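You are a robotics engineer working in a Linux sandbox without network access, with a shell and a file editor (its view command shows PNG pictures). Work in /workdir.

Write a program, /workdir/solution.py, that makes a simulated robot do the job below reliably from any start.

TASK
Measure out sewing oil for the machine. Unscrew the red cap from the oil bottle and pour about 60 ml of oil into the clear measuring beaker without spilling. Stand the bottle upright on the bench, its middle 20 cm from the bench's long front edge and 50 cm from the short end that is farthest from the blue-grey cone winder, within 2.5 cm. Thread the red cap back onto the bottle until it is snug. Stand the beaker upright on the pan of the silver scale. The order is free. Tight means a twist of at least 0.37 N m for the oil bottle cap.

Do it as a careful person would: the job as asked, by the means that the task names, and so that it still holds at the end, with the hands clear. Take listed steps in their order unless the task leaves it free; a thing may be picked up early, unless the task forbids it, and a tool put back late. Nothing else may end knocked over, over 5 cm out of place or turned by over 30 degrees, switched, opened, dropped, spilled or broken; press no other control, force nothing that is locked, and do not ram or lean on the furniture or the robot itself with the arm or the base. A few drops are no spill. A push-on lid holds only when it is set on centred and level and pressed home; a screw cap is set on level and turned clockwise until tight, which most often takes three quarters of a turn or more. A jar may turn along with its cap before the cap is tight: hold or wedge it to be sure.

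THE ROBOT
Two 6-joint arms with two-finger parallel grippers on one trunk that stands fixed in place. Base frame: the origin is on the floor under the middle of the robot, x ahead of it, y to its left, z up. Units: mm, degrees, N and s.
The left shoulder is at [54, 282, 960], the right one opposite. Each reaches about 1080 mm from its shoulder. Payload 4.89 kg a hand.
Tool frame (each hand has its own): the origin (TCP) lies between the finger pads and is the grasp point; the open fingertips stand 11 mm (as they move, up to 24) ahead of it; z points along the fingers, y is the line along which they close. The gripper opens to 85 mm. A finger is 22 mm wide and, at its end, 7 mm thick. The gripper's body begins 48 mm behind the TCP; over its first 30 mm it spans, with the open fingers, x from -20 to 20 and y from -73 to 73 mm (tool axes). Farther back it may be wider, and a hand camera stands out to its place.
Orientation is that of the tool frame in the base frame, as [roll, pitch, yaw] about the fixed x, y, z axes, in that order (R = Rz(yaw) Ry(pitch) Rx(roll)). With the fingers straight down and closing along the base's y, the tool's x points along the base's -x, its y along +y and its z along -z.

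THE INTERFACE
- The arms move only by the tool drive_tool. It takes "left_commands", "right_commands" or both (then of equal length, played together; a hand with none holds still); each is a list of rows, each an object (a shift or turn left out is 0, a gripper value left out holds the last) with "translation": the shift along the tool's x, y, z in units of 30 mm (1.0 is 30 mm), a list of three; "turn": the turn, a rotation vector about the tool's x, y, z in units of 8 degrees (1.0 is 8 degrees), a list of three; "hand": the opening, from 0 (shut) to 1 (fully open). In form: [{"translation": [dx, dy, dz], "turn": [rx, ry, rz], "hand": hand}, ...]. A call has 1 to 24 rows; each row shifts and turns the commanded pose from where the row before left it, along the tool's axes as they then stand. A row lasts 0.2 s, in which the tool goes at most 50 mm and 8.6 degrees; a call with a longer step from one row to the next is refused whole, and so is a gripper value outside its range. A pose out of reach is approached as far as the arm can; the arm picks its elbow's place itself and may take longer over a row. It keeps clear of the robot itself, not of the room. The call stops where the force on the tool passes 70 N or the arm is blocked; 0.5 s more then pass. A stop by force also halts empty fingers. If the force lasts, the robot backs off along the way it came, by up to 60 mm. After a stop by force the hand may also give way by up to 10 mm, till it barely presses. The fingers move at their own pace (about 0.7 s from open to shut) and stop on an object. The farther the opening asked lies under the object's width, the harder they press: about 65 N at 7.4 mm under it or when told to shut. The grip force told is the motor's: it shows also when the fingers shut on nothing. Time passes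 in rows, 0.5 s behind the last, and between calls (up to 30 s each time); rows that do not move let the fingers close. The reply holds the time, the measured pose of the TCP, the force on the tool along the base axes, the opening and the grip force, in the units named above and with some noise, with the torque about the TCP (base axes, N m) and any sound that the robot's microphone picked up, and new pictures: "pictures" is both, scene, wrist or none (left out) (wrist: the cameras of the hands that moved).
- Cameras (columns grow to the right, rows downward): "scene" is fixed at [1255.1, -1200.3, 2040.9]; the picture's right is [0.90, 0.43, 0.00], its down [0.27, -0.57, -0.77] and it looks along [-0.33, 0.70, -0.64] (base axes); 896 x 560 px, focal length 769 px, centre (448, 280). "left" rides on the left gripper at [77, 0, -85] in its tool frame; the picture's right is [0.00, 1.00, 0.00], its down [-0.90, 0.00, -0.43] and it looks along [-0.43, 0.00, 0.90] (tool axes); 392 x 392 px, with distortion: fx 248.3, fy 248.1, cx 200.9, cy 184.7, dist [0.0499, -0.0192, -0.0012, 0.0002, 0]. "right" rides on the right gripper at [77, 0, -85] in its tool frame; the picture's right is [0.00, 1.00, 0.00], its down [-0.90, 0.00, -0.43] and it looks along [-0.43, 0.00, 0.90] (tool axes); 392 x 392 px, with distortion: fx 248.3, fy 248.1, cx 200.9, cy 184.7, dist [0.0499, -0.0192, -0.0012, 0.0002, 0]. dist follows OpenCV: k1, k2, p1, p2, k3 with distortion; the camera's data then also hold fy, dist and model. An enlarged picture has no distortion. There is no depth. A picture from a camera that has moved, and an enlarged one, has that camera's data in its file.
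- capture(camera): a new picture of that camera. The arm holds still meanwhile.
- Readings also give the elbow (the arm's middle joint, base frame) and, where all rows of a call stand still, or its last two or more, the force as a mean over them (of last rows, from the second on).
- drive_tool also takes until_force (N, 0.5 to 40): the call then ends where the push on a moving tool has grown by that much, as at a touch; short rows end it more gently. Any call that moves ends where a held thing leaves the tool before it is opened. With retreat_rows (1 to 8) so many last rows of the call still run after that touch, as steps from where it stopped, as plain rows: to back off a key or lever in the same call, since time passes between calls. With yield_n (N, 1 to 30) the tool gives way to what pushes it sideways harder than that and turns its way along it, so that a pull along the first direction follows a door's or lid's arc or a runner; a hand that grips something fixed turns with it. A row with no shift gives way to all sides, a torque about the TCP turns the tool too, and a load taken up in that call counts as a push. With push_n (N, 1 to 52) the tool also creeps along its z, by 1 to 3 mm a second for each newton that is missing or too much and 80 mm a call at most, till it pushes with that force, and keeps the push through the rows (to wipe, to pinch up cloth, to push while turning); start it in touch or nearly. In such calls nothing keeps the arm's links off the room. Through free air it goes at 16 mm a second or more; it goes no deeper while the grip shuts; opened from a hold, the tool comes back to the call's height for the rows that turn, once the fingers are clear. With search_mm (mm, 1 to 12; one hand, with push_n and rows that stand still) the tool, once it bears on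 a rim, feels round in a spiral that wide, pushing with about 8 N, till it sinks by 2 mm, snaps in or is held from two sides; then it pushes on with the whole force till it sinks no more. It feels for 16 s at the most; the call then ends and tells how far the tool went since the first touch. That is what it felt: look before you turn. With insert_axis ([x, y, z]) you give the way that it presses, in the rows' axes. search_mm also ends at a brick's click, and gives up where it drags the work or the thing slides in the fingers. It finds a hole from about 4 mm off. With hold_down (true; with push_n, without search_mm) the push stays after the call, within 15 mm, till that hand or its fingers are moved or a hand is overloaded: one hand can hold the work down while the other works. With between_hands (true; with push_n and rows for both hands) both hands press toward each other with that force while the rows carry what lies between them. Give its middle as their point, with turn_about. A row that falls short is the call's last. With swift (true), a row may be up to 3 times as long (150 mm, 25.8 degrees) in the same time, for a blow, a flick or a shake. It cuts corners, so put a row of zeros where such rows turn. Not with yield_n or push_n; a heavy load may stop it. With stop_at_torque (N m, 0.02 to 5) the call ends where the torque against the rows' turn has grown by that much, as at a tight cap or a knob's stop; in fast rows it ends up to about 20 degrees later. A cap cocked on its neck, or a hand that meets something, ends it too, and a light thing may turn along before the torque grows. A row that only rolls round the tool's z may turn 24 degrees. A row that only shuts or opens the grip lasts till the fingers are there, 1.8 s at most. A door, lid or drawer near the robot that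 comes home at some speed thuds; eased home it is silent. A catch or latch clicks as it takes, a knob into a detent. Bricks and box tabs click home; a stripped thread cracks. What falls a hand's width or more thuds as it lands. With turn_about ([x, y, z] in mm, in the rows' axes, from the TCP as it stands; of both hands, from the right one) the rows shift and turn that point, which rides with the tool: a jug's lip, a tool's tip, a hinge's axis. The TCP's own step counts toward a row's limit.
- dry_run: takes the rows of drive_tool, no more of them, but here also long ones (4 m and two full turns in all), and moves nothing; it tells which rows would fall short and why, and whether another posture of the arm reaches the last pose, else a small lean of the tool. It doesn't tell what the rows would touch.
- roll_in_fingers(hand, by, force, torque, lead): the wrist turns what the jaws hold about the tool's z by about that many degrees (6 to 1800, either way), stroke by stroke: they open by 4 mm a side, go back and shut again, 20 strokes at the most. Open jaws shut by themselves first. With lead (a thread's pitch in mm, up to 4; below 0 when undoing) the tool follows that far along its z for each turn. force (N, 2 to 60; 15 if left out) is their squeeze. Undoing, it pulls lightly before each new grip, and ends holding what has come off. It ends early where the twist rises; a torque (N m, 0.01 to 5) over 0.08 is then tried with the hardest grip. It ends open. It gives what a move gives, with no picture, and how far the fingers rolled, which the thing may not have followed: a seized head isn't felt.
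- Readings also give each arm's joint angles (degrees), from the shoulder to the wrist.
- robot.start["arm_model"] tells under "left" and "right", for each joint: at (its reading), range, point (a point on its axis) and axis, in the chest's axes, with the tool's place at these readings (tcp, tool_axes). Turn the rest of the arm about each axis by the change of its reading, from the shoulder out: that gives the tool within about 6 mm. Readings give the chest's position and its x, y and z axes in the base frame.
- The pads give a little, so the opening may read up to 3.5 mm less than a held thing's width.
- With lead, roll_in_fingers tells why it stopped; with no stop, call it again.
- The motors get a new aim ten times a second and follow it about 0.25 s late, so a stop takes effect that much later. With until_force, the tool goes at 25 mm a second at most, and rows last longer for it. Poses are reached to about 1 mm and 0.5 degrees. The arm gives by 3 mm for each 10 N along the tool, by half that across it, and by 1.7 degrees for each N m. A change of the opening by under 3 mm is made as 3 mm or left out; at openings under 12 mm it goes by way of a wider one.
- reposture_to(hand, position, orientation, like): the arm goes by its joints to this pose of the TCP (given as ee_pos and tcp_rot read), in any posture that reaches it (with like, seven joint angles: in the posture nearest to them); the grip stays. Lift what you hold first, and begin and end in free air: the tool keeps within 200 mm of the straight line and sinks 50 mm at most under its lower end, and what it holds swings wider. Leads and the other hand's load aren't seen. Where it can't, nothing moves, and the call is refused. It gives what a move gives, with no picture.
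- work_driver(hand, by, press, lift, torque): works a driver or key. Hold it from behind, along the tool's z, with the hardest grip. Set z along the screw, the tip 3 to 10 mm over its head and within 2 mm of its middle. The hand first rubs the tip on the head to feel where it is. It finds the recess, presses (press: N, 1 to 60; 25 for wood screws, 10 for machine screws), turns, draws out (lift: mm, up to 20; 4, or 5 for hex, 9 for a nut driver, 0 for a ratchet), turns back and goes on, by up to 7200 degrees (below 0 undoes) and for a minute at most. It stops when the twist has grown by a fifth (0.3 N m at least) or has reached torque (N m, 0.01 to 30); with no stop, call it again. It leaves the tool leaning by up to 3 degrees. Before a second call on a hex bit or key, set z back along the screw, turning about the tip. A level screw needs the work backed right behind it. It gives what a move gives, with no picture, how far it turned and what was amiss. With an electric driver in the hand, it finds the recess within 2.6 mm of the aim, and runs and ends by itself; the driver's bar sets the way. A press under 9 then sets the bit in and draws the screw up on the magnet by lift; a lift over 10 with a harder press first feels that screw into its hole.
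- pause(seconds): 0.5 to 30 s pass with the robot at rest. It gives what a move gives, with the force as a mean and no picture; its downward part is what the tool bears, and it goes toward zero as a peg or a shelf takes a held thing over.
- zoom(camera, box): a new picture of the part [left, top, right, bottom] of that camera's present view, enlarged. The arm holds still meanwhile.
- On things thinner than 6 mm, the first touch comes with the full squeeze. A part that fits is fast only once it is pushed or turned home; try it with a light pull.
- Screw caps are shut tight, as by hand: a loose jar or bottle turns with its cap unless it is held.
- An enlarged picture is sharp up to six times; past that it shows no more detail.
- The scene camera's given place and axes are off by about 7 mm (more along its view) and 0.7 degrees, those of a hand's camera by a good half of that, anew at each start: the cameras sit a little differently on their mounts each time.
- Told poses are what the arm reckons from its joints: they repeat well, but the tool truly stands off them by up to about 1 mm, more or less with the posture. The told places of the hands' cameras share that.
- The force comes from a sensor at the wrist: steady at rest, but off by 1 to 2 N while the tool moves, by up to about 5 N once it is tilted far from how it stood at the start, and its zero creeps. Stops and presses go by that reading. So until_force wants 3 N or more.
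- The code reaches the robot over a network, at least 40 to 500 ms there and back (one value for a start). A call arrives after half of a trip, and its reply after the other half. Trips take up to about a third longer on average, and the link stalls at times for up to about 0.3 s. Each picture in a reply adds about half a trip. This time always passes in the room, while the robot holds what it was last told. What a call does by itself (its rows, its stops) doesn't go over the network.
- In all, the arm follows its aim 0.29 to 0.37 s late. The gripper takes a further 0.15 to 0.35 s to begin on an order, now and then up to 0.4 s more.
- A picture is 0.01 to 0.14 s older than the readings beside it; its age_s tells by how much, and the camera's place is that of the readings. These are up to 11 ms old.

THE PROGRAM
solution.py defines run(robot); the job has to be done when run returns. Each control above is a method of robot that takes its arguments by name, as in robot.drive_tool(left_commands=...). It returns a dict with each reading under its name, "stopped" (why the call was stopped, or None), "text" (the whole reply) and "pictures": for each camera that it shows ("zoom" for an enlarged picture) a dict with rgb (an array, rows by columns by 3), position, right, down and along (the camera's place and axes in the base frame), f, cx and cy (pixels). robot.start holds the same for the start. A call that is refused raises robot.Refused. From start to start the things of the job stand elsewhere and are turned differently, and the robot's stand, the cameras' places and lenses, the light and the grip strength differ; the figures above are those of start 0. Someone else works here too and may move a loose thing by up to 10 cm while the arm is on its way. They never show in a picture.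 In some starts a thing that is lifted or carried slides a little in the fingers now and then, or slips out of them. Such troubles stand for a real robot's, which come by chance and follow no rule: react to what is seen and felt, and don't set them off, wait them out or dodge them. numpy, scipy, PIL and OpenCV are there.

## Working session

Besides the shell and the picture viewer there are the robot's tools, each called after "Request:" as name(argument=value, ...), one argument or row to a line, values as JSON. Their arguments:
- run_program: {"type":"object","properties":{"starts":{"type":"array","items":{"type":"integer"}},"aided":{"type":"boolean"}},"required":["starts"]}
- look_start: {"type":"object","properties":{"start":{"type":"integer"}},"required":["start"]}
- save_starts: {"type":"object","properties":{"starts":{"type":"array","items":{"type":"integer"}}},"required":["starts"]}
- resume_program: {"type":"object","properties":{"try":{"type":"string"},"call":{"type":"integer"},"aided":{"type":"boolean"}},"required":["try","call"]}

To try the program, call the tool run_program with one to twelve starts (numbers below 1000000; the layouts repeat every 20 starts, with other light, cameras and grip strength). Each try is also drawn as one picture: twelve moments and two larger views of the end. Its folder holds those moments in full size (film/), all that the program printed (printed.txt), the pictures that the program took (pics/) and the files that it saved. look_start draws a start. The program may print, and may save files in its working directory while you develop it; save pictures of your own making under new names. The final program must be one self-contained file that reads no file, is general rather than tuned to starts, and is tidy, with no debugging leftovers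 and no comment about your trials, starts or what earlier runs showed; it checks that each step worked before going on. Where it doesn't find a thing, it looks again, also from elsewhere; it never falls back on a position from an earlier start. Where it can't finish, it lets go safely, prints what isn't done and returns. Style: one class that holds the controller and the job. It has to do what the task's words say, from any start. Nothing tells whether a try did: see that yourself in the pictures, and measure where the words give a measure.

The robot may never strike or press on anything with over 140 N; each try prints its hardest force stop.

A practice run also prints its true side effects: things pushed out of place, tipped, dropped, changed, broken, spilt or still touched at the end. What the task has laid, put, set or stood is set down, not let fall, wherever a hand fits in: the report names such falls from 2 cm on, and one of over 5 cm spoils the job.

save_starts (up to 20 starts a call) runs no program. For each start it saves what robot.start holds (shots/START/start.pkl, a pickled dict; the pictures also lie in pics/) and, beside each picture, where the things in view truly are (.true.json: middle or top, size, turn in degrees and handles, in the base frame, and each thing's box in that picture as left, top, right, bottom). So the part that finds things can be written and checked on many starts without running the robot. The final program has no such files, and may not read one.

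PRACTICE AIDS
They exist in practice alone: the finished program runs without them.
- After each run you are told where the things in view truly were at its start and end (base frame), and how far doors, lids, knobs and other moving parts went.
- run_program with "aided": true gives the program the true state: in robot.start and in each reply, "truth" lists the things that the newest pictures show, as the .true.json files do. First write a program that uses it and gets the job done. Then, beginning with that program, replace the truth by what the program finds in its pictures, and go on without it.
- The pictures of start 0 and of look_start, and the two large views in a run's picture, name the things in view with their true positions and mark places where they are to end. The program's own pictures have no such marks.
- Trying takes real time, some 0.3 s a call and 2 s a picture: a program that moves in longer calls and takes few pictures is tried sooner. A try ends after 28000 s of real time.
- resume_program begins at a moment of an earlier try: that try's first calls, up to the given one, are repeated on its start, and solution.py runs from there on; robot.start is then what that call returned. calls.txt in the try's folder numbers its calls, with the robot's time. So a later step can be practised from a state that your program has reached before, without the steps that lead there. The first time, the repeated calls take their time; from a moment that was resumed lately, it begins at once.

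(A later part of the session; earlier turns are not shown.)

```bash
cd /workdir; sed -n 480,1090p dev/job.py
```

```text
        self.grip("right", OPEN)
        self.shift("right", -distance * self.pose("right")[1][:, 2], speed=120)

    def touch_down(self, hand, height, force):
        """Lowers what the hand holds until it rests, which is expected with the TCP at that height."""
        above = self.pose(hand)[0][2] - height
        if above > 20:
            self.shift(hand, (12 - above) * UP, speed=60)
        self.shift(hand, (height - 16 - self.pose(hand)[0][2]) * UP, speed=20, until_force=force)

    # ------------------------------------------------------------ the bench

    def spot(self, from_front, from_right, height=0):
        return self.corner[:3] + turn(UP, self.corner[3]) @ [from_front, from_right, height]

    def on_scale(self, offset):
        return self.scale[:3] + turn(UP, self.scale[3]) @ offset

    def ground(self, places, margin=0):
        """The height of the bench or, within margin of it, of the scale under places."""
        local = np.abs((places - self.scale[:3]) @ turn(UP, self.scale[3]))[..., :2]
        return np.where((local < SCALE_SIZE[:2] / 2 + margin).all(-1), self.scale[2], BENCH_HEIGHT)

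    def resting(self, places):
        return np.concatenate([places[..., :2], self.ground(places)[..., None]], -1)

    def work_area(self, step):
        """Places all over the free part of the bench."""
        places = grid(np.arange(25, 490, step), np.arange(25, 740, step), [0])
        return self.resting(places @ turn(UP, self.corner[3]).T + self.corner[:3])

    # ------------------------------------------------------------ looking

    def look(self, hand, at=None, half=None):
        """A picture from a hand's camera; with at, enlarged to half mm on each side of that point."""
        tcp, axes = self.pose(hand)
        placing = {"position": tcp + axes @ self.mounts[hand], "tool": (tcp, axes)}
        if at is None:
            return {**self.robot.capture(camera=hand)["pictures"][hand], **placing}
        lens, turned = self.lenses[hand], axes @ self.start_axes[hand].T
        camera = {**lens, **placing, **{name: turned @ lens[name] for name in ("right", "down", "along")}}
        size = np.array(lens["rgb"].shape[1::-1])
        radius = np.clip(half * pixels_per_mm(camera, at), size.min() / 12, size.min() / 2)
        middle = np.clip(project(camera, at), radius, size - radius)
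        box = np.clip(np.r_[middle - radius, middle + radius], 0, np.r_[size, size])
        return {**self.robot.zoom(camera=hand, box=box.tolist())["pictures"]["zoom"], **placing}

    def hover(self, from_front, from_right, height):
        """Holds both cameras over the bench, side by side."""
        places = [self.spot(from_front, from_right + offset, height) for offset in (0, 360)]
        if self.posture != "steep" or np.linalg.norm(self.pose("right")[0] - places[0]) > 10:
            self.go_high("steep", places[0], aim(0, 90))
        if np.linalg.norm(self.pose("left")[0] - places[1]) > 10:
            self.raise_left()
            self.move("left", places[1], aim(0, 90))

    def search(self, name, find):
        """Looks for a thing with either hand, from one station after the other."""
        for station in STATIONS:
            self.hover(*station)
            for hand in HANDS:
                found = find(hand)
                if found is not None:
                    return found
        raise RuntimeError(f"the {name} is nowhere to be seen")

    def find_corner(self):
        """The bench's right front corner."""
        for position in ([520, -200, 1200], [470, -260, 1260], [580, -120, 1260]):
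            self.move("right", np.array(position, float), aim(0, 90))
            picture = self.look("right")
            middle = np.r_[position[0], position[1] - 70, BENCH_HEIGHT, 0]
            corner, score = fit_corner(picture, around(middle, (180, 260, 0, 0), 8), 1)
            if score > 0.7:
                return corner
        raise RuntimeError("the bench's corner is nowhere to be seen")

    def calibrate(self):
        """Finds where each hand's camera sits, from its fingers as seen against the bench."""
        self.mounts = {hand: CAMERA_MOUNT for hand in HANDS}
        pictures = {hand: [] for hand in HANDS}
        for station in ((20, 250, 240), (50, 290, 240), (-10, 330, 240), (70, 230, 240)):
            self.hover(*station)
            for hand in HANDS:
                pictures[hand].append(self.look(hand))
            fits = {hand: fit_mount(pictures[hand]) for hand in HANDS}
            if len(pictures["left"]) > 1 and min(score for _, score in fits.values()) > 0.35:
                self.mounts = {hand: CAMERA_MOUNT + shift for hand, (shift, _) in fits.items()}
                return
        raise RuntimeError("the cameras don't show the fingers clearly")

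    def find_goal(self):
        """Where the bottle is to stand: measured from the end that is farther from the winder."""
        for from_right, heading in ((950, 65), (1050, 45), (850, 80)):
            self.move("left", self.spot(30, from_right, 400), aim(heading, 55))
            picture = self.look("left")
            ends = np.array([np.r_[self.spot(0, length), self.corner[3]] for length in range(from_right, 2000, 8)])
            left_corner, score = fit_corner(picture, ends, -1)
            bench = top_view(picture, self.spot(120, from_right + 150), 0, (30, 30), 4)
            winder = largest_blue_grey(picture, np.median(bench, (0, 1)) + 1)
            if winder is not None and score > 0.35:
                length = apart(left_corner[:3], self.corner[:3])
                from_right_end = apart(winder, self.corner[:3]) > apart(winder, left_corner[:3])
                return self.spot(FROM_FRONT, FROM_END if from_right_end else length - FROM_END)
        raise RuntimeError("the cone winder is nowhere to be seen")

    def find_scale(self, hand):
        trials = np.array([np.r_[self.spot(u, v, SCALE_SIZE[2]), self.corner[3] + yaw]
                           for u, v, yaw in grid(range(110, 560, 4), range(80, 640, 4), (-4, 0, 4))])
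        scale, _ = fit_scale(self.look(hand), trials)
        scale, score = fit_scale(self.look(hand, scale[:3], 150), around(scale, (6, 6, 0, 2), 2))
        return scale if score > 0.45 else None

    def red_parts(self):
        return [CAP, COLLAR] if self.capped else [COLLAR]

    def find_bottle(self, hand):
        place, score = fit_red(self.look(hand), self.red_parts(), self.work_area(4))
        if score > 0.12:
            picture = self.look(hand, place + CAP_MIDDLE * UP, 50)
            place, score = fit_red(picture, self.red_parts(), around(place, (12, 12, 0), 2))
            if score > 0.3:
                return place
        return None

    def find_beaker(self, hand):
        trials = self.work_area(3)
        trials = trials[apart(trials, self.bottle) > 55]
        scores = rate_all(beaker_scorer(self.look(hand), trials.mean(0)), trials)
        for _ in range(3):
            likeliest = trials[scores.argmax()]
            if scores.max() < 0.4:
                break
            scores[apart(trials, likeliest) < 40] = 0
            place, score = fit_beaker(self.look(hand, likeliest + 42 * UP, 90), around(likeliest, (8, 8, 0), 2))
            if score > 0.55:
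                return place
        return None

    def see_beaker(self, hand, expected):
        """The beaker as a hand sees it now, at the expected place or within a hand's width; or None."""
        picture = self.look(hand)
        place, score = fit_beaker(picture, around(expected, (12, 12, 0), 2))
        if score > 0.42:
            return place
        trials = self.resting(around(expected, (135, 135, 0), 3))
        place, score = fit_beaker(picture, trials[apart(trials, self.bottle) > 55])
        return place if score > 0.5 else None

    def see_bottle(self, expected):
        """The bottle as the right hand sees it now, at the expected place or within a hand's width; or None."""
        picture = self.look("right")
        for span, step in ((14, 2), (135, 3)):
            place, score = fit_red(picture, self.red_parts(), around(expected, (span, span, 0), step), (1, 1, 1))
            if score > 0.3 and abs(place[2] - self.ground(place)) < 12:
                return self.resting(place)
        return None

    def feel_hold(self):
        """Measures how the upright bottle sits in the right hand, for it can slide in the fingers."""
        tcp, axes = self.pose("right")
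        expected = tcp + axes @ self.hold
        picture = self.look("right", expected + 148 * UP, 38)
        self.bottle, score = fit_red(picture, self.red_parts(), around(expected, (12, 12, 14), 2), (1, 1, 1))
        if score < 0.3 or not self.holds("right", BOTTLE_GAP):
            self.bottle = expected
            raise RuntimeError("the bottle isn't in the hand as it should be")
        self.hold = (self.bottle - tcp) @ axes

    def cap_height(self):
        """How far the cap stands above its seat on the held bottle, or None if it isn't there."""
        picture = self.look("right", self.bottle + 150 * UP, 30)
        neck, _ = fit_red(picture, [COLLAR], around(self.bottle, (3, 3, 3), 1), (1, 1, 1))
        cap, score = fit_red(picture, [CAP], around(neck + 6 * UP, (1, 1, 9), 1), (0, 0, 1))
        return cap[2] - neck[2] if score > 0.3 else None

    def weigh(self):
        display = self.on_scale(DISPLAY)
        for _ in range(2):
            grams = read_display(self.look("left", display, 52), display, self.scale[3])
            if grams is not None:
                return grams
        raise RuntimeError("the scale's display can't be read")

    # ------------------------------------------------------------ planning

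    def bottle_posts(self, place):
        return [(*place[:2], BOTTLE_RADIUS, place[2] + CAP[3])]

    def beaker_posts(self):
        """The beaker and the scale as obstacles."""
        posts = [(*self.on_scale([x, y, 0])[:2], 55, self.scale[2] - 8) for x in (-60, 0, 60) for y in (-35, 35)]
        return posts + [(*self.beaker[:2], BEAKER[2], self.beaker[2] + BEAKER[3])]

    def plan_grasp(self, tcp, pitches, roll, posture, posts):
        """The tool axes that reach tcp with the most room along the way in, and that room."""
        plans = []
        for pitch, swing in itertools.product(pitches, range(-80, 81, 10)):
            axes = aim(self.heading_to(tcp) + swing, pitch, roll)
            angles = self.solve(tcp, axes, posture)
            if angles is not None:
                balls = np.vstack([hand_balls(tcp, axes), np.c_[self.right_arm(angles)[2][4:6], [60, 60]]])
                room = min(clearance(balls - np.r_[back * axes[:, 2], 0], posts) for back in range(0, 201, 40))
                plans.append((min(room, 40) - 0.15 * abs(swing) + 0.2 * pitch, room, axes))
        if not plans:
            raise RuntimeError("the right arm can't reach there")
        _, room, axes = max(plans, key=lambda plan: plan[0])
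        return axes, room

    def plan_carry(self, start, axes, end, load, posts):
        """A low way for the right hand and its load (balls about the TCP) round the posts, and its room."""
        sweep = (self.heading_to(end) - bearing(axes[:, 2]) + 180) % 360 - 180
        vias = [start + turn(UP, angle) @ [reach, 0, 0] for reach in (60, 120, 180) for angle in range(0, 360, 30)]
        vias = [via for via in vias if apart(self.work_area(20), via).min() < 15]
        plans = []
        for via, share in itertools.product([(start + end) / 2] + vias, (0.5, 0)):
            stops = [(start, 0), (via, share * sweep), (end, sweep)]
            poses = [(a + t * (b - a), turn(UP, p + t * (q - p)) @ axes)
                     for (a, p), (b, q) in zip(stops, stops[1:]) for t in np.linspace(0.1, 1, 10)]
            room = min(clearance(np.vstack([hand_balls(*pose), load + np.r_[pose[0], 0]]), posts) for pose in poses)
            plans.append((min(room, 30) - 0.03 * (apart(start, via) + apart(via, end)), room, [poses[9], poses[19]]))
        for _, room, way in sorted(plans, key=lambda plan: -plan[0]):
            if self.solve(*way[0], "steep" if axes[2, 2] < -0.5 else "level") is not None:
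                return way, room
        raise RuntimeError("the right arm has no way there")

    def plan_beaker(self, bottle):
        """The axes for taking the beaker, the way to the pan, and the least room beside a bottle at that place."""
        posts = self.bottle_posts(bottle)
        tcp = self.beaker + BEAKER_GRIP * UP
        axes, room = self.plan_grasp(tcp, (60, 50), 0, "steep", posts)
        end = self.on_scale(PAN) + (BEAKER_GRIP + 12) * UP
        load = np.array([(0, 0, -35, 33), (0, 0, 5, 36)])
        way, way_room = self.plan_carry(np.r_[tcp[:2], end[2]], axes, end, load, posts)
        return axes, way, min(room, way_room)

    def plan_bottle(self):
        """Where to stand the held bottle and the way there: the goal or, until the beaker has been
        moved, the nearest place that leaves room for taking the beaker."""
        tcp, axes = self.pose("right")
        spots = [self.goal]
        if not self.on_pan and self.can(self.place_beaker):
            spots += [self.spot(u, v) for u in (120, 200, 280) for v in (340, 420, 580, 660)]
        load = np.array([(0, 0, z, BOTTLE_RADIUS + 2) for z in (-50, -15, 20)])
        for spot in sorted(spots, key=lambda place: apart(place, self.goal)):
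            end = np.r_[spot[:2], tcp[2]]
            way, room = self.plan_carry(tcp, axes, end, load, self.beaker_posts()[-1:])
            if room > 6 and (len(spots) == 1 or self.plan_beaker(spot)[2] > 20):
                return spot, way
        raise RuntimeError("there is no room to stand the bottle")

    # ------------------------------------------------------------ the steps

    def survey(self):
        self.corner = self.find_corner()
        self.calibrate()
        goal_side = self.find_goal()
        self.hover(*STATIONS[0])
        self.scale = self.search("scale", self.find_scale)
        self.goal = goal_side

    def find_things(self):
        if self.bottle is None:
            self.bottle = self.search("bottle", self.find_bottle)
        if self.beaker is None:
            self.beaker = self.search("beaker", self.find_beaker)

    def close_in(self, place, grip, axes, standoffs, see):
        """Steps the open right hand up to a thing, looking again at each stand-off (back, up).
        Returns where the thing is, or None if it is gone, and whether the hand is round it."""
        for back, up in standoffs:
            self.move("right", place + (grip + up) * UP - back * axes[:, 2], axes, speed=90 + back / 2)
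            expected, place = place, see(place)
            if place is None or apart(place, expected) > 8 + back / 12:
                self.shift("right", min(back - 200, 0) * axes[:, 2], speed=120)
                return place, False
        if apart(place, expected) > 2.5:
            self.move("right", place + grip * UP, axes, speed=60)
        return place, True
< truncated lines 280-296 >
...elf.pose("right")[0][2]) * UP, speed=70)
        self.check_hold("right", BEAKER_GAP, "beaker")
        self.follow("right", way, speed=150, spin=35)
        self.check_hold("right", BEAKER_GAP, "beaker")
        self.touch_down("right", self.scale[2] + BEAKER_GRIP, 3)
        self.back_off()
        self.beaker = self.see_beaker("right", self.on_scale(PAN))
        self.check_pan()

    def check_hold(self, hand, gap, name):
        if not self.holds(hand, gap):
            raise RuntimeError(f"the {name} isn't in the {hand} hand")

    def check_pan(self):
        self.on_pan = self.beaker is not None and apart(self.beaker, self.on_scale(PAN)) < 30
        if not self.on_pan:
            raise RuntimeError("the beaker isn't on the pan")

    def take_bottle(self):
        """Grips the bottle's body from the side."""
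        tcp = self.bottle + BOTTLE_GRIP * UP
        axes, room = self.plan_grasp(tcp, (0,), 180, "level", self.beaker_posts())
        if room < -5:
            raise RuntimeError("there is no room to take the bottle")
        self.park_left()
        self.go_high("level", tcp + 200 * UP - 200 * axes[:, 2], aim(bearing(axes[:, 2]), 10, 180))
        self.bottle, there = self.close_in(self.bottle, BOTTLE_GRIP, axes, [(190, 50), (120, 0), (60, 0), (0, 0)],
                                           self.see_bottle)
        if not there:
            raise RuntimeError("the bottle isn't where it was")
        self.grip("right", 0)
        self.check_hold("right", BOTTLE_GAP, "bottle")
        self.hold = np.array([-BOTTLE_GRIP, 0.0, 0.0])
        self.standing = False

    def stand_bottle(self):
        """Stands the held bottle in its place and keeps hold of it."""
        self.standing = False
        self.feel_hold()
        if self.bottle[2] < self.ground(self.bottle, 60) + 10:
            self.shift("right", (self.ground(self.bottle, 60) + 14 - self.bottle[2]) * UP, speed=60)
        spot, way = self.plan_bottle()
        self.follow("right", way, speed=130, spin=35)
        self.feel_hold()
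        self.shift("right", np.r_[(spot - self.bottle)[:2], 0], speed=40)
        self.touch_down("right", BENCH_HEIGHT - self.hold[0], 4)
        self.feel_hold()
        if apart(self.bottle, spot) > 8 or self.bottle[2] > BENCH_HEIGHT + 6:
            raise RuntimeError("the bottle doesn't stand where it should")
        self.standing = True

    def over_bottle(self, height):
        """Brings the left hand, pointing down, over the held bottle with its TCP at that height."""
        self.raise_left()
        self.move("left", self.resting(self.bottle) + 275 * UP, aim(-20, 90))
        self.move("left", self.resting(self.bottle) + height * UP, speed=120)

    def unscrew(self):
        """Takes the cap off the held bottle and keeps it in the left hand."""
        height = self.cap_height()
        if height is None:
            self.capped = self.snug = False
            return
        if self.snug_height is None:
            self.snug_height = height
        self.grip("left", CAP_CLEAR)
        self.over_bottle(CAP_GRIP + 35)
        # Seen from two opposite sides, the camera's own errors cancel.
        foot, sightings = self.resting(self.bottle), []
        for angle in (15, -165):
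            self.roll_left(angle)
            picture = self.look("left", foot + CAP_MIDDLE * UP, 40)
            place, score = fit_red(picture, [CAP, COLLAR], around(foot, (10, 10, 0), 2))
            if score < 0.25:
                raise RuntimeError("the cap can't be seen from above")
            sightings.append(place)
        for _ in range(3):
            self.move("left", np.mean(sightings, 0) + CAP_GRIP * UP, speed=60)
            self.grip("left", 0)
            self.check_hold("left", CAP_GAP, "cap")
            self.snug = False
            self.roll_left(-150, step=4)
            self.roll_left(-120, step=6, pitch=THREAD_PITCH)
            self.roll_left(165, step=15, pitch=THREAD_PITCH)
            unscrewed = self.pose("left")[0]
            if not self.shift("left", 20 * UP, speed=20, until_force=6):
                self.capped = False
                self.raise_left()
                self.check_hold("left", CAP_GAP, "cap")
                return
            self.move("left", unscrewed, speed=30)
            self.grip("left", CAP_CLEAR)
            self.roll_left(-165)
        raise RuntimeError("the cap doesn't come off")

    def watch_scale(self):
        """Holds the left camera where it sees both the display and the beaker, clear of the pour."""
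        eye = self.on_scale(PAN) + [-178, 260, 262] + self.failures["pour"] * np.array([-25, -10, 10])
        sight = (self.on_scale(PAN) + self.on_scale(DISPLAY)) / 2 + 20 * UP - eye
        axes = aim(bearing(sight), np.degrees(np.arctan2(-sight[2], np.hypot(*sight[:2]))) + 6)
        self.raise_left()
        self.move("left", eye - axes @ CAMERA_MOUNT, axes)

    def pour_pose(self, tilt):
        """The right hand's pose that tilts the bottle with its lip on the pouring path."""
        beside, above = (np.interp(tilt, POUR_PATH[:, 0], POUR_PATH[:, column]) for column in (1, 2))
        upright = aim(POUR_HEADING, 0, 180)
        axes = upright @ turn(UP, -tilt)
        lip = self.beaker + beside * upright[:, 1] + (BEAKER[3] + above) * UP
        return lip - axes @ (self.hold + [NECK_TOP, -NECK_RADIUS, 0]), axes

    def pour(self):
        """Carries the open bottle to the beaker, pours by the scale's reading and carries it back."""
        if self.cap_height() is not None:
            self.capped = True
            return
        self.watch_scale()
        self.beaker = self.see_beaker("left", self.beaker)
        self.check_pan()
        if self.empty is None:
            self.empty = self.weigh()
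        tcp, axes = self.pose("right")
        way = [(tcp + 18 * UP, axes)]
        for offset, heading in (([-150, 30, 18], 18), ([-110, -95, 18], POUR_HEADING)):
            axes = aim(heading, 0, 180)
            way.append((self.beaker + offset - axes @ self.hold, axes))
        self.standing = False
        self.move("right", *way[0], speed=60)
        self.follow("right", way[1:] + [self.pour_pose(0)], speed=130, spin=35)
        try:
            self.feel_hold()
            expected, self.beaker = self.beaker, self.see_beaker("left", self.beaker)
            if self.beaker is None or apart(self.beaker, expected) > 8:
                self.check_pan()
                raise RuntimeError("the beaker has moved on the pan")
            self.meter_oil()
        finally:
            if self.holds("right", BOTTLE_GAP):
                self.follow("right", way[::-1], speed=130, spin=35)

    def meter_oil(self):
        """Tilts the bottle over the beaker, ever more gently as the amount nears, and rights it again."""
        tilts = [tilt for tilt in POUR_PATH[:, 0] if tilt <= DRY_TILT]
        tilt = DRY_TILT
        try:
            self.follow("right", [self.pour_pose(angle) for angle in tilts], speed=80, spin=20)
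            while self.lacks_oil():
                self.move("right", *self.pour_pose(tilt), spin=12)
                before = self.readings["time_s"], self.oil
                while True:
                    self.check_hold("right", BOTTLE_GAP, "bottle")
                    self.move("right", *self.pour_pose(tilt), spin=12)
                    self.oil = self.weigh() - self.empty
                    flow = (self.oil - before[1]) / (self.readings["time_s"] - before[0])
                    before = self.readings["time_s"], self.oil
                    missing = OIL_GRAMS - self.oil
                    if missing < 1.1 * flow + 0.3:
                        break
                    if flow < np.clip(missing / 5, 0.6, 5):
                        tilt += 2 if self.oil < 1 else 1 if missing > 20 else 0.5
                    if tilt > POUR_PATH[-1, 0]:
                        raise RuntimeError("no more oil comes")
                self.move("right", *self.pour_pose(DRY_TILT), spin=25)
                self.pause(0.8)
                self.oil = self.weigh() - self.empty
                tilt -= 1
        finally:
            if self.holds("right", BOTTLE_GAP):
                reached = np.degrees(np.arccos(np.clip(self.pose("right")[1][2, 0], -1, 1)))
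                back = [self.pour_pose(angle) for angle in tilts[::-1] if angle < reached or angle == 0]
                self.follow("right", back, speed=80, spin=25)

    def seat_cap(self):
        """Sets the held cap over the neck until it rests on the thread. Returns the neck's place."""
        self.over_bottle(CAP_GRIP + 48)
        self.roll_left(150)
        for _ in range(4):
            tcp = self.pose("left")[0]
            picture = self.look("left", tcp - 38 * UP, 50)
            neck, neck_score = fit_red(picture, [COLLAR], around(self.resting(self.bottle), (8, 8, 0), 1))
            cap, cap_score = fit_red(picture, [CAP], around(tcp - (CAP_GRIP - 6) * UP, (8, 8, 14), 2), (1, 1, 1))
            if min(neck_score, cap_score) < 0.25:
                raise RuntimeError("the cap and the neck can't both be seen")
            self.shift("left", np.r_[(neck - cap)[:2], 0], speed=30)
            if apart(neck, cap) < 1:
                break
        home = tcp[2] - (cap[2] - neck[2])  # the TCP's height with the cap screwed home
        self.shift("left", (home + 18 - self.pose("left")[0][2]) * UP, speed=60)
        self.shift("left", -22 * UP, speed=10, until_force=3)
        if 8 < self.pose("left")[0][2] - home < 16:  # it rests on the neck's rim
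            self.drive("left", [{"translation": [0, 0, 0]}] * 3, push_n=8, search_mm=4)
        self.check_hold("left", CAP_GAP, "cap")
        if self.pose("left")[0][2] - home > 8:
            raise RuntimeError("the cap doesn't go over the neck")
        return self.pose("left")[0] + (cap - tcp) * [1, 1, 0]

    def recap(self):
        """Screws the held cap back on until it is snug."""
        axis = self.seat_cap()
        self.capped = True
        for _ in range(3):
            self.grip("left", CAP_CLEAR - 8)
            self.move("left", np.r_[axis[:2], BENCH_HEIGHT + CAP_GRIP + 2], speed=40)
            self.roll_left(160)
            at_rest = self.readings["left_torque"][2]
            self.grip("left", 0)
            self.check_hold("left", CAP_GAP, "cap")
            if self.roll_left(-130, step=14, push_n=6, stop_at_torque=0.15):
                break
        torque = 0
        while torque < SNUG_TORQUE and self.readings["left_joint angles"][-1] > -170:
            self.drive("left", [{"turn": [0, 0, 2 / 8]}])
            torque = self.readings["left_torque"][2] - at_rest
        self.grip("left", CAP_CLEAR)
        self.raise_left()
        height = self.cap_height()
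        self.snug = torque >= SNUG_TORQUE and height is not None and height < self.snug_height + 1.2
        if not self.snug:
            raise RuntimeError("the cap isn't snug")

    def release_bottle(self):
        """Lets go of the standing bottle and sees where it is."""
        if not self.standing:
            self.touch_down("right", self.ground(self.pose("right")[0]) - self.hold[0], 4)
            self.standing = True
        self.back_off()
        self.bottle = self.see_bottle(self.resting(self.bottle))
        self.rise("right", 280)

    def lay_cap_down(self):
        self.raise_left()
        self.move("left", self.spot(120, 680, 270), aim(0, 90))
        self.touch_down("left", BENCH_HEIGHT + 27, 3)
        self.grip("left", CAP_CLEAR)
        self.raise_left()

    def clear_hands(self):
        """After a mishap: sets down a held beaker and draws the hands back, but for a held bottle or cap."""
        if self.capped or not self.holds("left", CAP_GAP):
            if self.readings["left_finger_gap"] < CAP_CLEAR - 5:
                self.grip("left", CAP_CLEAR)
        self.rise("left", 270)
        if self.holds("right", BOTTLE_GAP):
            return
        if self.holds("right", BEAKER_GAP):
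            self.touch_down("right", self.ground(self.pose("right")[0]) + BEAKER_GRIP, 3)
        if self.readings["right_finger_gap"] < OPEN - 5:
            if self.posture == "level":
                self.bottle, self.standing = None, True
            self.back_off()
        self.rise("right", 280)

    # ------------------------------------------------------------ the job

    def can(self, step):
        return self.failures[step.__name__] < self.TRIES

    def lacks_oil(self):
        return self.oil < OIL_GRAMS - 2.5

    def at_goal(self):
        return self.standing and self.bottle is not None and apart(self.bottle, self.goal) < 15

    def next_step(self):
        """The first step that is called for and hasn't failed too often, or None."""
        if self.goal is None:
            return self.survey if self.can(self.survey) else None
        holding = self.holds("right", BOTTLE_GAP)
        has_cap = not self.capped and self.holds("left", CAP_GAP)
        to_pour = self.on_pan and self.lacks_oil() and self.can(self.pour)
        to_rethread = not self.snug and self.can(self.recap)
        bottle_work = [step for due, step in [
            (not self.standing if holding else not self.at_goal(), self.stand_bottle),
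            (self.capped and (to_pour or to_rethread), self.unscrew),
            (not self.capped and to_pour, self.pour),
            (has_cap, self.recap)] if due and self.can(step)]
        if holding:
            return (bottle_work + [self.release_bottle])[0]
        known = self.bottle is not None and self.beaker is not None
        steps = [(not known, self.find_things),
                 (known and not self.on_pan, self.place_beaker),
                 (known and bottle_work, self.take_bottle),
                 (has_cap, self.lay_cap_down)]
        return next((step for due, step in steps if due and self.can(step)), None)

    def attempt(self, step):
        try:
            step()
            return True
        except (RuntimeError, self.robot.Refused) as trouble:
            print(f"{step.__name__}: {trouble}")
            self.failures[step.__name__] += 1
            return False

    def run(self):
        for _ in range(40):
            step = self.next_step()
            if step is None:
                break
            if not self.attempt(step):
                self.attempt(self.clear_hands)
        if self.holds("right", BOTTLE_GAP):
            self.attempt(self.release_bottle)
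        self.report()

    def report(self):
        tasks = {"stand the beaker on the scale": self.on_pan,
                 "pour 60 ml of oil": abs(self.oil - OIL_GRAMS) < 5,
                 "stand the bottle in its place": self.goal is not None and self.at_goal(),
                 "screw the cap on snug": self.snug}
        undone = [task for task, done in tasks.items() if not done]
        print(f"Poured {self.oil} g of oil.", "Not done: " + "; ".join(undone) + "." if undone else "All is done.")


def run(robot):
    OilJob(robot).run()
```

```bash
cd /workdir; cat solution.py; echo ------; cat dev/data.py; echo -----; cat dev/o1.py; echo ----; cat dev/base.py | head -120; ls runs
```

```text
import sys; sys.path.insert(0,'/workdir/dev')
from aided import *
def run(robot):
    sys.stdout=open('log.txt','w',buffering=1)
    Aided(robot).run()
------
import pickle,glob,numpy as np,cv2
from base import *
RUNS={int(p.split('start')[1].split('/')[0]):p for p in sorted(glob.glob('/workdir/runs/01[013]_start*/P.pkl'))}
_c={}
def P(n):
    if n not in _c: _c[n]=pickle.load(open(RUNS[n],'rb'))
    return _c[n]
BOT,BEA,CAP='sewing oil bottle','measuring beaker','oil bottle cap'
def tru(pic,n): t=pic['truth'][n]; return np.array(t.get('centre',t.get('top')),float)
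def tile(ims,n=4,size=392,name='v.png'):
    o=[]
    for im in ims:
        if im.ndim==2: im=np.dstack([im]*3)
        o.append(cv2.resize(np.clip(im,0,255).astype(np.uint8),(size,size) if np.isscalar(size) else size,interpolation=cv2.INTER_AREA)[:,:,::-1])
    while len(o)%n: o.append(o[0]*0)
    cv2.imwrite('/workdir/dev/'+name,np.vstack([np.hstack(o[i:i+n]) for i in range(0,len(o),n)]))
def lab(im,t):
    im=np.ascontiguousarray(im).copy(); cv2.putText(im,str(t),(5,22),0,.7,(255,0,0),2); return im
_P=P
def START(n): return pickle.load(open(f'/workdir/shots/{n}/start.pkl','rb'))
def axes(p): return np.column_stack([p['right'],p['down'],p['along']])
def P(n):
    if n not in _c:
        D=_P(n); st=START(n); m={}
        for h in('left','right'):
            R=Rot.from_euler('xyz',st[h+'_tcp_rot'],degrees=True).as_matrix(); p=st['pictures'][h]
            m[h]=((np.array(p['position'])-st[h+'_ee_pos'])@R,R.T@axes(p))
        for p in D.values():
            if p['cam'] in m:
                t,R=p['pose'][p['cam']]; p['position']=t+R@[77,0,-85]
        _c[('m',n)]=m
    return _c[n]
def cal(n):
    import see
    if ('c',n) not in _c:
        D=P(n); L=see.finger_lines(W=10.7)
        _c[('c',n)]=dict(left=see.calibrate([D['cal_l'],D['sv_l']],'left',L)[0],right=see.calibrate([D[k] for k in('k170','k70','b_hi','b170','bfree','kdone') if k in D],'right',L)[0])
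    return _c[('c',n)]
def pic(n,k):
    import see
    p=P(n)[k]; return p if p['cam']=='scene' else see.fixed(p,cal(n)[p['cam']])
-----
import data, base, time, numpy as np, job as J
from data import P,RUNS,tru,START,BOT,BEA,CAP
np.set_printoptions(precision=1,sign=' ',linewidth=220,suppress=True)
assert np.allclose(J.aim(30,50,180),base.aim(30,50,180)) and np.allclose(J.aim(-20,90),base.aim(-20,90))
class R: pass
def mk(n):
    r=R(); r.start=START(n); return J.OilJob(r)
for n in sorted(RUNS):
    D=P(n); j=mk(n); o=[]; t0=time.time()
    for p in D.values():
        if p['cam']!='scene': p['tool']=p['pose'][p['cam']]
    shl,s1=J.fit_mount([D['cal_l']]); shr,s2=J.fit_mount([D['k170'],D['kdone']]); o.append(f'mount {shl-data.cal(n)["left"]} {s1:.2f} {shr-data.cal(n)["right"]} {s2:.2f}')
    g=lambda k: data.pic(n,k); T=tru(D['sv_r'],'work bench top'); C=T+[-230,-750,0]
    c,s=J.fit_corner(D['sv_r'],J.around(np.r_[600,-180,800,0],(180,260,0,0),8),1); o.append(f'corner {c-np.r_[C,0]} {s:.2f}'); j.corner=c
    tr=np.array([np.r_[j.spot(u,v,18),c[3]+y] for u,v,y in J.grid(range(110,560,4),range(80,640,4),(-4,0,4))])
    sc,s=J.fit_scale(g('sv_r'),tr); sc,s2=J.fit_scale(g('sc_r'),J.around(sc,(6,6,0,2),2)); j.scale=sc; _,s3=J.fit_scale(g('sv_l'),tr)
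    o.append(f'scale {j.on_scale(J.PAN)-tru(D["sv_r"],"bench scale pan")} {sc[3]:.1f} {s:.2f} {s2:.2f} ({s3:.2f})')
    B=tru(D['sv_r'],BOT)-[0,0,79]
    for k in('sv_r','sv_l'):
        x,s=J.fit_red(g(k),[J.CAP,J.COLLAR],j.work_area(4)); o.append(f'bot {J.apart(x,B):.0f} {s:.2f}')
    o.append(str([J.read_display(g(k),j.on_scale(J.DISPLAY),sc[3]) for k in('vd','d88','dend')]))
    print(n,' | '.join(o),round(time.time()-t0))
----
import numpy as np, cv2, pickle
from scipy.spatial.transform import Rotation as Rot
UP=np.array([0,0,1.0])
def unit(v):
    v=np.asarray(v,float); return v/np.linalg.norm(v)
def turn(axis,deg):
    return Rot.from_rotvec(unit(axis)*np.radians(deg)).as_matrix()
def aim(heading,pitch,roll=0.0):
    """fingers toward heading, pitched down by pitch; roll 0: camera below/behind (as at start), 180: camera above."""
    h=np.radians(heading); p=np.radians(pitch)
    z=np.array([np.cos(h)*np.cos(p),np.sin(h)*np.cos(p),-np.sin(p)])
    y=np.array([-np.sin(h),np.cos(h),0]); x=np.cross(y,z)
    return np.column_stack([x,y,z])@turn([0,0,1],roll)
def project(pic,P):
    d=np.asarray(P,float)-pic['position']
    z=d@pic['along']; u=d@pic['right']/z; v=d@pic['down']/z
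    if 'dist' in pic:
        k1,k2,p1,p2,k3=pic['dist']; r2=u*u+v*v; g=1+r2*(k1+r2*(k2+r2*k3))
        u,v=u*g+2*p1*u*v+p2*(r2+2*u*u), v*g+p1*(r2+2*v*v)+2*p2*u*v
    return np.stack([pic['cx']+pic['f']*u,pic['cy']+pic.get('fy',pic['f'])*v],-1)
class Base:
    def __init__(s,robot,start=None):
        s.robot=robot; st=start or robot.start
        s.now=dict(robot.start if robot else st); s.model=st.get('arm_model'); s.chest=np.array(st['chest position'])
        s.pics=dict(st['pictures']); s.truth={}
        s.note(st)
    def note(s,r):
        for t in r.get('truth',[]): s.truth[t['name']]=t
        if 'left_ee_pos' in r: s.now=r
        return r
    def pose(s,h):
        return np.array(s.now[h+'_ee_pos'],float),Rot.from_euler('xyz',s.now[h+'_tcp_rot'],degrees=True).as_matrix()
    def fk(s,h,q):
        m=s.model[h]; R=np.eye(3); t=np.zeros(3); pts=[]; axes=[]
        for a,p,q0,qi in zip(m['axis'],m['point'],m['at'],q):
            a=np.array(a,float); p=np.array(p,float)
            pts.append(R@p+t+s.chest); axes.append(R@a)
            if a.any():
                Ri=turn(a,qi-q0); t=R@(p-Ri@p)+t; R=R@Ri
        return R@m['tcp']+t+s.chest,R@np.array(m['tool_axes']).T,np.array(pts),np.array(axes)
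    def ik(s,h,p,R,q):
        q=np.array(q,float)
        for i in range(60):
            pp,RR,pts,ax=s.fk(h,q)
            e=np.r_[p-pp,200*Rot.from_matrix(R@RR.T).as_rotvec()]
            if np.linalg.norm(e)<0.3: break
            J=np.vstack([np.cross(ax,pp-pts).T,200*ax.T])
            dq=J.T@np.linalg.solve(J@J.T+25*np.eye(6),e)
            q+=np.degrees(dq*min(1,0.4/np.abs(dq).max()))
        else: return None
        return q
    def rows(s,h,way,speed=200,spin=35,about=None):
        p,R=s.pose(h); out=[]
        for p1,R1 in way:
            p1=np.array(p1,float)
            w=Rot.from_matrix(R.T@R1).as_rotvec()
            n=max(1,int(np.ceil(max(np.linalg.norm(p1-p)/(speed*.2),np.degrees(np.linalg.norm(w))/(spin*.2)))))
            for i in range(n):
                Ri=R@Rot.from_rotvec(w*i/n).as_matrix()
                out.append(dict(translation=list(Ri.T@(p1-p)/n/30),turn=list(np.degrees(w)/n/8)))
            p,R=p1,R1
        return out
    def drive(s,h,rows,**k):
        for i in range(0,len(rows),24):
            r=s.note(s.robot.drive_tool(**{h+'_commands':rows[i:i+24]},**k))
            if r['stopped']:
                if 'asked' not in r['stopped']: print('STOPPED',r['stopped'][:120])
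                break
        return r
    def move(s,h,p,R=None,speed=200,spin=35,hand=None,**k):
        if R is None: R=s.pose(h)[1]
        rows=s.rows(h,[(p,R)],speed,spin)
        if hand is not None: rows[0]['hand']=hand/85
        return s.drive(h,rows,**k)
    def grip(s,h,mm):
        return s.drive(h,[dict(hand=mm/85)])
    def show(s,tag,h):
        n=s.now
        print(tag,'t',n['time_s'],h,n[h+'_ee_pos'],n[h+'_tcp_rot'],'F',n[h+'_force'],n[h+'_torque'],'gap',n[h+'_finger_gap'],n[h+'_gripper_force'],'q',n[h+'_joint angles'])
        extra=[l for l in n['text'].split('\n') if not l.startswith(('left_','right_','chest','time_s','left joints','right joints'))]
        if extra: print('   ',extra)
    def cam(s,c):
        if c=='scene': return s.pics[c]
        p,R=s.pose(c); o=dict(s.pics[c])
        o.update(position=p+R@[77,0,-85],right=R@[0,1,0],down=R@[-.903,0,-.43],along=R@[-.43,0,.903])
        return o
    def zoom(s,c,P,half):
        cam=s.cam(c); u,v=project(cam,P); r=half*cam['f']/((np.array(P)-cam['position'])@cam['along'])
        H,W=cam['rgb'].shape[:2]; rx=r*W/H
        u=np.clip(u,rx,W-rx); v=np.clip(v,r,H-r)
        return s.note(s.robot.zoom(camera=c,box=[float(max(0,u-rx)),float(max(0,v-r)),float(min(W,u+rx)),float(min(H,v+r))]))['pictures']['zoom']
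    def capture(s,c):
        return s.note(s.robot.capture(camera=c))['pictures'][c]
    def repose(s,h,p,R,like=None):
        k={} if like is None else dict(like=[float(x) for x in like])
        return s.note(s.robot.reposture_to(hand=h,position=[float(x) for x in p],orientation=[float(x) for x in Rot.from_matrix(R).as_euler('xyz',degrees=True)],**k))
    def view(s,eye,target,spin=0):
        """tool pose that puts the hand camera at eye looking at target"""
        d=np.array(target,float)-eye
        R=aim(np.degrees(np.arctan2(d[1],d[0])),np.degrees(np.arctan2(-d[2],np.hypot(d[0],d[1]))),spin)@turn([0,1,0],25.5)
        return np.array(eye)-R@[77,0,-85],R
def resumed(robot,start):
    st=pickle.load(open(f'/workdir/shots/{start}/start.pkl','rb'))
    b=Base(robot,st); b.note(robot.start); return b
def head(p): return np.degrees(np.arctan2(p[1]+420,p[0]-60))
import warnings; warnings.filterwarnings('ignore')
np.set_printoptions(precision=1,suppress=True,linewidth=200)
def tr(b,*names):
    for n in names:
        t=b.truth[n]; print('   TRUE',n,{k:v for k,v in t.items() if k not in('name','size','box')})
PROF=np.array([(27.8,0),(27.8,106),(26.5,113),(12.5,137),(14.5,137),(14.5,140),(12,140),(12,158)])
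def vol_at(tilt):
    z=np.arange(1.5,158,1.0); r=np.interp(z,[0,106,113,137,158],[27,27,25.7,11.5,11.3])
    t=np.radians(tilt)
    d=-11.3+(158-z)*np.cos(t)/np.sin(t)
    c=np.clip(d/r,-1,1)
    return (r*r*(np.pi-np.arccos(c)+c*np.sqrt(1-c*c))).sum()/1000
002_start5
003_start5
004_start0
005_start0
006_start0
007_start0
008_start0
009_start0
010_start1
011_start2
011_start4
011_start6
011_start7
012_start2
013_start10
013_start11
013_start12
013_start13
013_start3
013_start5
013_start8
013_start9
```

```bash
cd /workdir; sed -n 755,780p dev/job.py; cat dev/aided.py
```

```text
                return place, False
        if apart(place, expected) > 2.5:
            self.move("right", place + grip * UP, axes, speed=60)
        return place, True

    def place_beaker(self):
        """Stands the empty beaker on the scale's pan."""
        axes, way, room = self.plan_beaker(self.bottle)
        if room < 8:
            self.take_bottle()
            return
        self.park_left()
        self.go_high("steep", self.beaker + BEAKER_GRIP * UP - 260 * axes[:, 2], axes)
        self.beaker, there = self.close_in(self.beaker, BEAKER_GRIP, axes, [(190, 0), (120, 0), (60, 0), (0, 0)],
                                           lambda place: self.see_beaker("right", place))
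        if not there:
            raise RuntimeError("the beaker isn't where it was")
        self.beaker = None
        self.grip("right", BEAKER_SQUEEZE)
        self.check_hold("right", BEAKER_GAP, "beaker")
        self.shift("right", (way[-1][0][2] - self.pose("right")[0][2]) * UP, speed=70)
        self.check_hold("right", BEAKER_GAP, "beaker")
        self.follow("right", way, speed=150, spin=35)
        self.check_hold("right", BEAKER_GAP, "beaker")
        self.touch_down("right", self.scale[2] + BEAKER_GRIP, 3)
        self.back_off()
from base import *
import copy
BOT,BEA,CAP='sewing oil bottle','measuring beaker','oil bottle cap'
HAND=np.array([(0,s*47,z,13) for s in(-1,1) for z in(3,-17)]+[(0,s*55,z,21) for s in(-1,1) for z in(-42,-70)]
  +[(0,0,z,43) for z in(-95,-130,-165,-200,-240)]+[(75,0,-98,23),(50,0,-115,12),(-47,0,-98,30)],float)
def gapto(S,posts):
    if not len(posts): return 999
    P=np.array(posts,float)
    d=np.hypot(S[:,None,0]-P[:,0],S[:,None,1]-P[:,1])-P[:,2]
    return (np.hypot(np.maximum(d,0),np.maximum(S[:,None,2]-P[:,3],0))-S[:,None,3]).min()
def balls(p,R,S=HAND): return np.c_[S[:,:3]@R.T+p,S[:,3]]
def gaze(eye,tg,lift=6):
    d=np.array(tg,float)-eye
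    R=aim(np.degrees(np.arctan2(d[1],d[0])),np.degrees(np.arctan2(-d[2],np.hypot(d[0],d[1]))))@turn([0,1,0],lift)
    return np.array(eye,float)-R@[77,0,-85],R
class Aided(Base):
    def keep(s,k,pic,h=None):
        pic=dict(pic); pic['truth']=copy.deepcopy(s.truth); pic['pose']={x:s.pose(x) for x in('left','right')}; pic['gap']={x:s.now[x+'_finger_gap'] for x in('left','right')}; pic['cam']=h
        while k in s.P: k+='+'
        s.P[k]=pic; return pic
    def cap_(s,k,c): return s.keep(k,s.capture(c),c)
    def zm(s,k,c,P,half): return s.keep(k,s.zoom(c,P,half),c)
    def at(s,n): return np.array(s.truth[n]['centre'],float)
    def log(s,tag,h,n):
        p,R=s.pose(h); t=s.truth[n]; o=s.now
        print(f"{tag:10s} t{o['time_s']:6.1f} {h[0]} gap {o[h+'_finger_gap']} F {o[h+'_gripper_force']} {n[-6:]} rel {(s.at(n)-p)@R} at {s.at(n)} tilt {t['tilt']}",[l for l in o['text'].split('\n') if 'sound' in l or 'heard' in l or 'mic' in l])
    def reach(s,h,p,R,q):
        q=s.ik(h,p,R,q)
        if q is None: return None
        rg=np.array(s.model[h]['range'])
        if ((q<rg[:,0]+5)|(q>rg[:,1]-5))[[0,1,3,4,5,6]].any() or q[3]<15 or abs(np.sin(np.radians(q[5])))<0.3: return None
        return q
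    def plan_beaker(s,K,S,posts):
        best=None
        for pitch in(60,50):
            for dh in range(-90,91,10):
                R=aim(head(K)+dh,pitch)
                q=s.reach('right',K,R,[head(K)-10,40,0,80,150,90,0])
                if q is None: continue
                arm=np.c_[s.fk('right',q)[2][4:6],[60,60]]
                c=min(gapto(np.vstack([balls(K,R),arm])-np.r_[R[:,2]*d,0],posts) for d in(0,40,80,120))
                sc=min(c,45)-0.15*abs(dh)-(pitch!=60)*2
                if best is None or sc>best[0]: best=(sc,c,dh,pitch,R)
        print('plan',best[:4]); return best[3],head(K)+best[2]
    def route(s,p0,h0,p1,h1,pitch,posts):
        best=None
        load=np.array([[0,0,-35,33],[0,0,5,36]],float)
        for via in [(p0+p1)/2]+[p0+[r*np.cos(a),r*np.sin(a),0] for r in(60,120,180) for a in np.radians(np.arange(0,360,30))]:
            for hv in(h0,(h0+h1)/2):
                c=999
                for (a,ha),(b,hb) in(((p0,h0),(via,hv)),((via,hv),(p1,h1))):
                    for t in np.linspace(.1,1,10):
                        p=a+(b-a)*t; c=min(c,gapto(np.vstack([balls(p,aim(ha+(hb-ha)*t,pitch)),load+np.r_[p,0]]),posts))
                sc=min(c,30)-0.03*(np.linalg.norm(via-p0)+np.linalg.norm(p1-via))
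                if (best is None or sc>best[0]) and s.reach('right',via,aim(hv,pitch),s.now['right_joint angles']) is not None: best=(sc,c,via,hv)
        print('route',best); return [(best[2],aim(best[3],pitch)),(p1,aim(h1,pitch))]
    def roll_to(s,h,j,step=20,rise=0,**k):
        d=s.now[h+'_joint angles'][6]-j
        if h=='right': d=-d
        n=int(np.ceil(abs(d)/step))
        return s.drive(h,[dict(turn=[0,0,d/n/8],translation=[0,0,rise*d/n/360/30])]*n,**k)
    def run(s):
        s.P={}
        try: s.job()
        finally: pickle.dump(s.P,open('P.pkl','wb'))
    def job(s):
        T=s.truth
        s.move('left',[600,250,1200],aim(0,90),speed=240); s.move('right',[600,-110,1200],aim(0,90),speed=240)
        s.cap_('sv_l','left'); s.cap_('sv_r','right'); s.cap_('sv_s','scene')
        S=np.array(T['bench scale pan']['top']); G=S+[-238,390,-18]
        for c in('left','right','scene'): s.zm('kz_'+c[0],c,s.at(BEA),110)
        s.zm('sc_r','right',S+[-18,0,0],170)
        s.move('left',[600,350,1080]); s.cap_('cal_l','left')
        s.move('left',[480,430,1200],aim(50,70),speed=240); s.cap_('wind','left')
        for attempt in range(4):
            s.capture('scene')
            K=s.at(BEA); K[2]=862; B=s.at(BOT); posts=[(B[0],B[1],28,961)]
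            pitch,h0=s.plan_beaker(K,S,posts); R=aim(h0,pitch)
            s.move('right',K-R[:,2]*260,R,speed=240,hand=85); s.capture('right')
            for d in(170,70,0):
                if np.linalg.norm((s.at(BEA)-K)[:2])>4: print('BEAKER MOVED before',d,K,s.at(BEA),s.now['time_s']); s.move('right',K-R[:,2]*260); break
                s.move('right',K-R[:,2]*d,R,speed=150 if d else 80); s.cap_('k%d'%d,'right')
                if d: s.zm('kz%d'%d,'right',K-[0,0,20],85)
            else:
                s.grip('right',63); s.capture('right'); s.log('gripped','right',BEA)
                s.move('right',K+[0,0,35],speed=80); s.capture('right'); s.log('lifted','right',BEA)
                B=s.at(BOT); posts=[(B[0],B[1],28,961)]
                s.drive('right',s.rows('right',s.route(K+[0,0,35],h0,S+[0,0,62+17],head(S),pitch,posts),150,35)); s.cap_('kover','right'); s.log('over','right',BEA)
                if s.now['right_finger_gap']<65: print('LOST BEAKER'); s.cap_('lost','scene'); s.move('right',s.pose('right')[0]+[0,0,200]); continue
                s.move('right',S+[0,0,62-5],speed=20,until_force=3); s.grip('right',85)
                p,R=s.pose('right'); s.move('right',p-R[:,2]*120,speed=120); s.cap_('kdone','right'); s.log('placed','right',BEA)
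                s.move('right',p-R[:,2]*280,speed=240)
                break
        B=s.at(BOT); B[2]=884; R=aim(head(B),0,180); p=B-R[:,2]*200+[0,0,200]
        s.repose('right',p,R,s.ik('right',p,R,[20,50,0,70,30,-85,0]))
        for attempt in range(4):
            s.cap_('b_hi','right')
            B=s.at(BOT); B[2]=884; R=aim(head(B),0,180)
            s.move('right',B-R[:,2]*170+[0,0,30],R,hand=85); s.cap_('b170','right')
            for d in(70,0):
                if np.linalg.norm((s.at(BOT)-B)[:2])>4: print('BOTTLE MOVED before',d,B,s.at(BOT),s.now['time_s']); s.move('right',B-R[:,2]*200+[0,0,150]); break
                s.move('right',B-R[:,2]*d,R,speed=120 if d else 70); s.cap_('b%d'%d,'right')
            else: break
        s.grip('right',0); s.cap_('bheld','right'); s.log('gripped','right',BOT)
        s.move('right',B+[0,0,15],speed=60); s.move('right',G+[0,0,99],aim(head(G),0,180),speed=120); s.capture('right'); s.log('over','right',BOT)
        s.move('right',G+[0,0,81],speed=20,until_force=4); s.cap_('bdown','right'); s.log('down','right',BOT)
        home=s.pose('right'); C=s.at(CAP)
        s.move('left',C+[0,0,90],aim(-20,90),hand=50); s.cap_('c_a','left'); s.zm('cz_a','left',C,40)
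        s.roll_to('left',-165); s.cap_('c_b','left'); s.zm('cz_b','left',C,40)
        s.move('left',C+[0,0,18],speed=60); s.grip('left',0)
        s.roll_to('left',-150,step=4); print('break',s.now['left_torque'],s.now['right_torque'],s.now['right_gripper_force'],s.now['left_gripper_force']); y0=T[BOT]['yaw']
        s.roll_to('left',-120,step=6,rise=3); print('after',s.now['left_torque'])
        s.roll_to('left',165,step=15,rise=3); s.capture('right'); print('end',s.now['left_torque'],s.now['left_force'],'bottle turned',T[BOT]['yaw']-y0)
        p,R=s.pose('left'); r=s.move('left',p+[0,0,20],speed=20,until_force=6); s.cap_('c_off','left'); s.cap_('n_off','right'); s.log('capoff','left',CAP)
        if r['stopped']: print('NOT OFF'); return
        s.move('left',p+[0,0,90]); s.roll_to('left',-30); s.capture('left'); s.log('capup','left',CAP)
        K=s.at(BEA); K[2]=818; D=S+[-104,15,0]
        s.move('left',*gaze(S+[-178,260,262],(D+K)/2+[0,0,20])); s.cap_('v','left'); s.log('view','left',CAP)
        s.zm('vk','left',K+[0,0,42],85); s.zm('vd','left',D,45)
        R0=aim(25,0,180); side=R0[:,1]
        def at(tilt,off,h):
            R=R0@turn([0,0,1],-tilt); lip=K+side*off+[0,0,85+h]
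            return lip-R@[74,-12,0],R
        s.move('right',home[0]+[0,0,20],speed=60); s.capture('right'); s.log('lift','right',BOT)
        way=[(K+[-150,30,101],aim(18,0,180)),(K+[-110,-95,101],R0),at(0,75,92)]
        s.drive('right',s.rows('right',way,130)); s.cap_('n_0','right'); s.log('beside','right',BOT)
        if s.now['right_finger_gap']<45: print('LOST BOTTLE'); return
        s.drive('right',s.rows('right',[at(15,60,80),at(30,42,60),at(45,25,42),at(55,12,32),at(70,10,24)],80,20)); s.cap_('n_70','right'); s.log('70','right',BOT)
        # tilt from the known fill is not available here: sweep slowly and keep the display pictures
        for t in range(73,92,3):
            s.move('right',*at(t,10,np.interp(t,[55,75,90],[32,20,18])),spin=8); s.note(s.robot.pause(seconds=1.0)); s.zm('d%d'%t,'left',D,45)
        s.cap_('n_91','right'); s.log('91','right',BOT)
        s.drive('right',s.rows('right',[at(70,10,24),at(55,12,32),at(45,25,42),at(30,42,60),at(15,60,80),at(0,75,92)],80,25))
        s.zm('dend','left',D,45); s.zm('kend','left',K+[0,0,42],85); s.log('poured','left',CAP)
        s.move('left',G+[-60,150,330],aim(-40,90))
        s.drive('right',s.rows('right',way[1::-1]+[(home[0]+[0,0,15],home[1])],130))
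        s.move('right',home[0]+[0,0,-5],speed=20,until_force=4); s.cap_('n_home','right'); s.log('home','right',BOT)
        s.move('left',C+[0,0,60],aim(-40,90)); s.roll_to('left',150); s.cap_('c_on','left'); s.log('capback','left',CAP)
        if s.now['left_finger_gap']<25: print('LOST CAP'); return
        s.zm('c_onz','left',s.pose('left')[0]-[0,0,45],45)
        s.move('left',s.pose('left')[0]-[0,0,22],speed=60); s.cap_('c_lo','left'); s.zm('r_loz','right',C+[0,0,8],30); s.log('low','left',CAP)
        s.roll_to('left',100); s.zm('r_loz2','right',C+[0,0,8],30)
        s.move('left',C+[0,0,8],speed=10,until_force=3); s.zm('r_touch','right',C+[0,0,8],30); print('touch',s.at(CAP)-C)
        if s.at(CAP)[2]-C[2]>8:
            s.drive('left',[dict(translation=[0,0,0])]*3,push_n=8,search_mm=4); s.zm('r_search','right',C+[0,0,8],30); print('search',s.at(CAP)-C)
        for i in range(3):
            s.grip('left',42); s.capture('right'); s.move('left',s.at(CAP)+[0,0,18],aim(np.degrees(np.arctan2(*-s.pose('left')[1][1::-1,0])),90),speed=40); s.roll_to('left',160); s.grip('left',0)
            r=s.roll_to('left',-140,step=14,push_n=6,stop_at_torque=0.15); print('seated',s.now['left_joint angles'][6],s.now['left_torque'],s.pose('left')[0]-C)
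            if r['stopped']: break
        tq=[]
        for i in range(12):
            s.drive('left',[dict(turn=[0,0,0.25])]); tq.append(s.now['left_torque'][2])
            if tq[-1]>0.55: break
        print('tighten',tq)
        s.grip('left',50); s.move('left',s.pose('left')[0]+[0,0,100]); s.cap_('bfinal','right'); s.log('final','right',CAP)
        s.grip('right',85); p,R=s.pose('right'); s.move('right',p-R[:,2]*120,speed=100); s.cap_('bfree','right')
```

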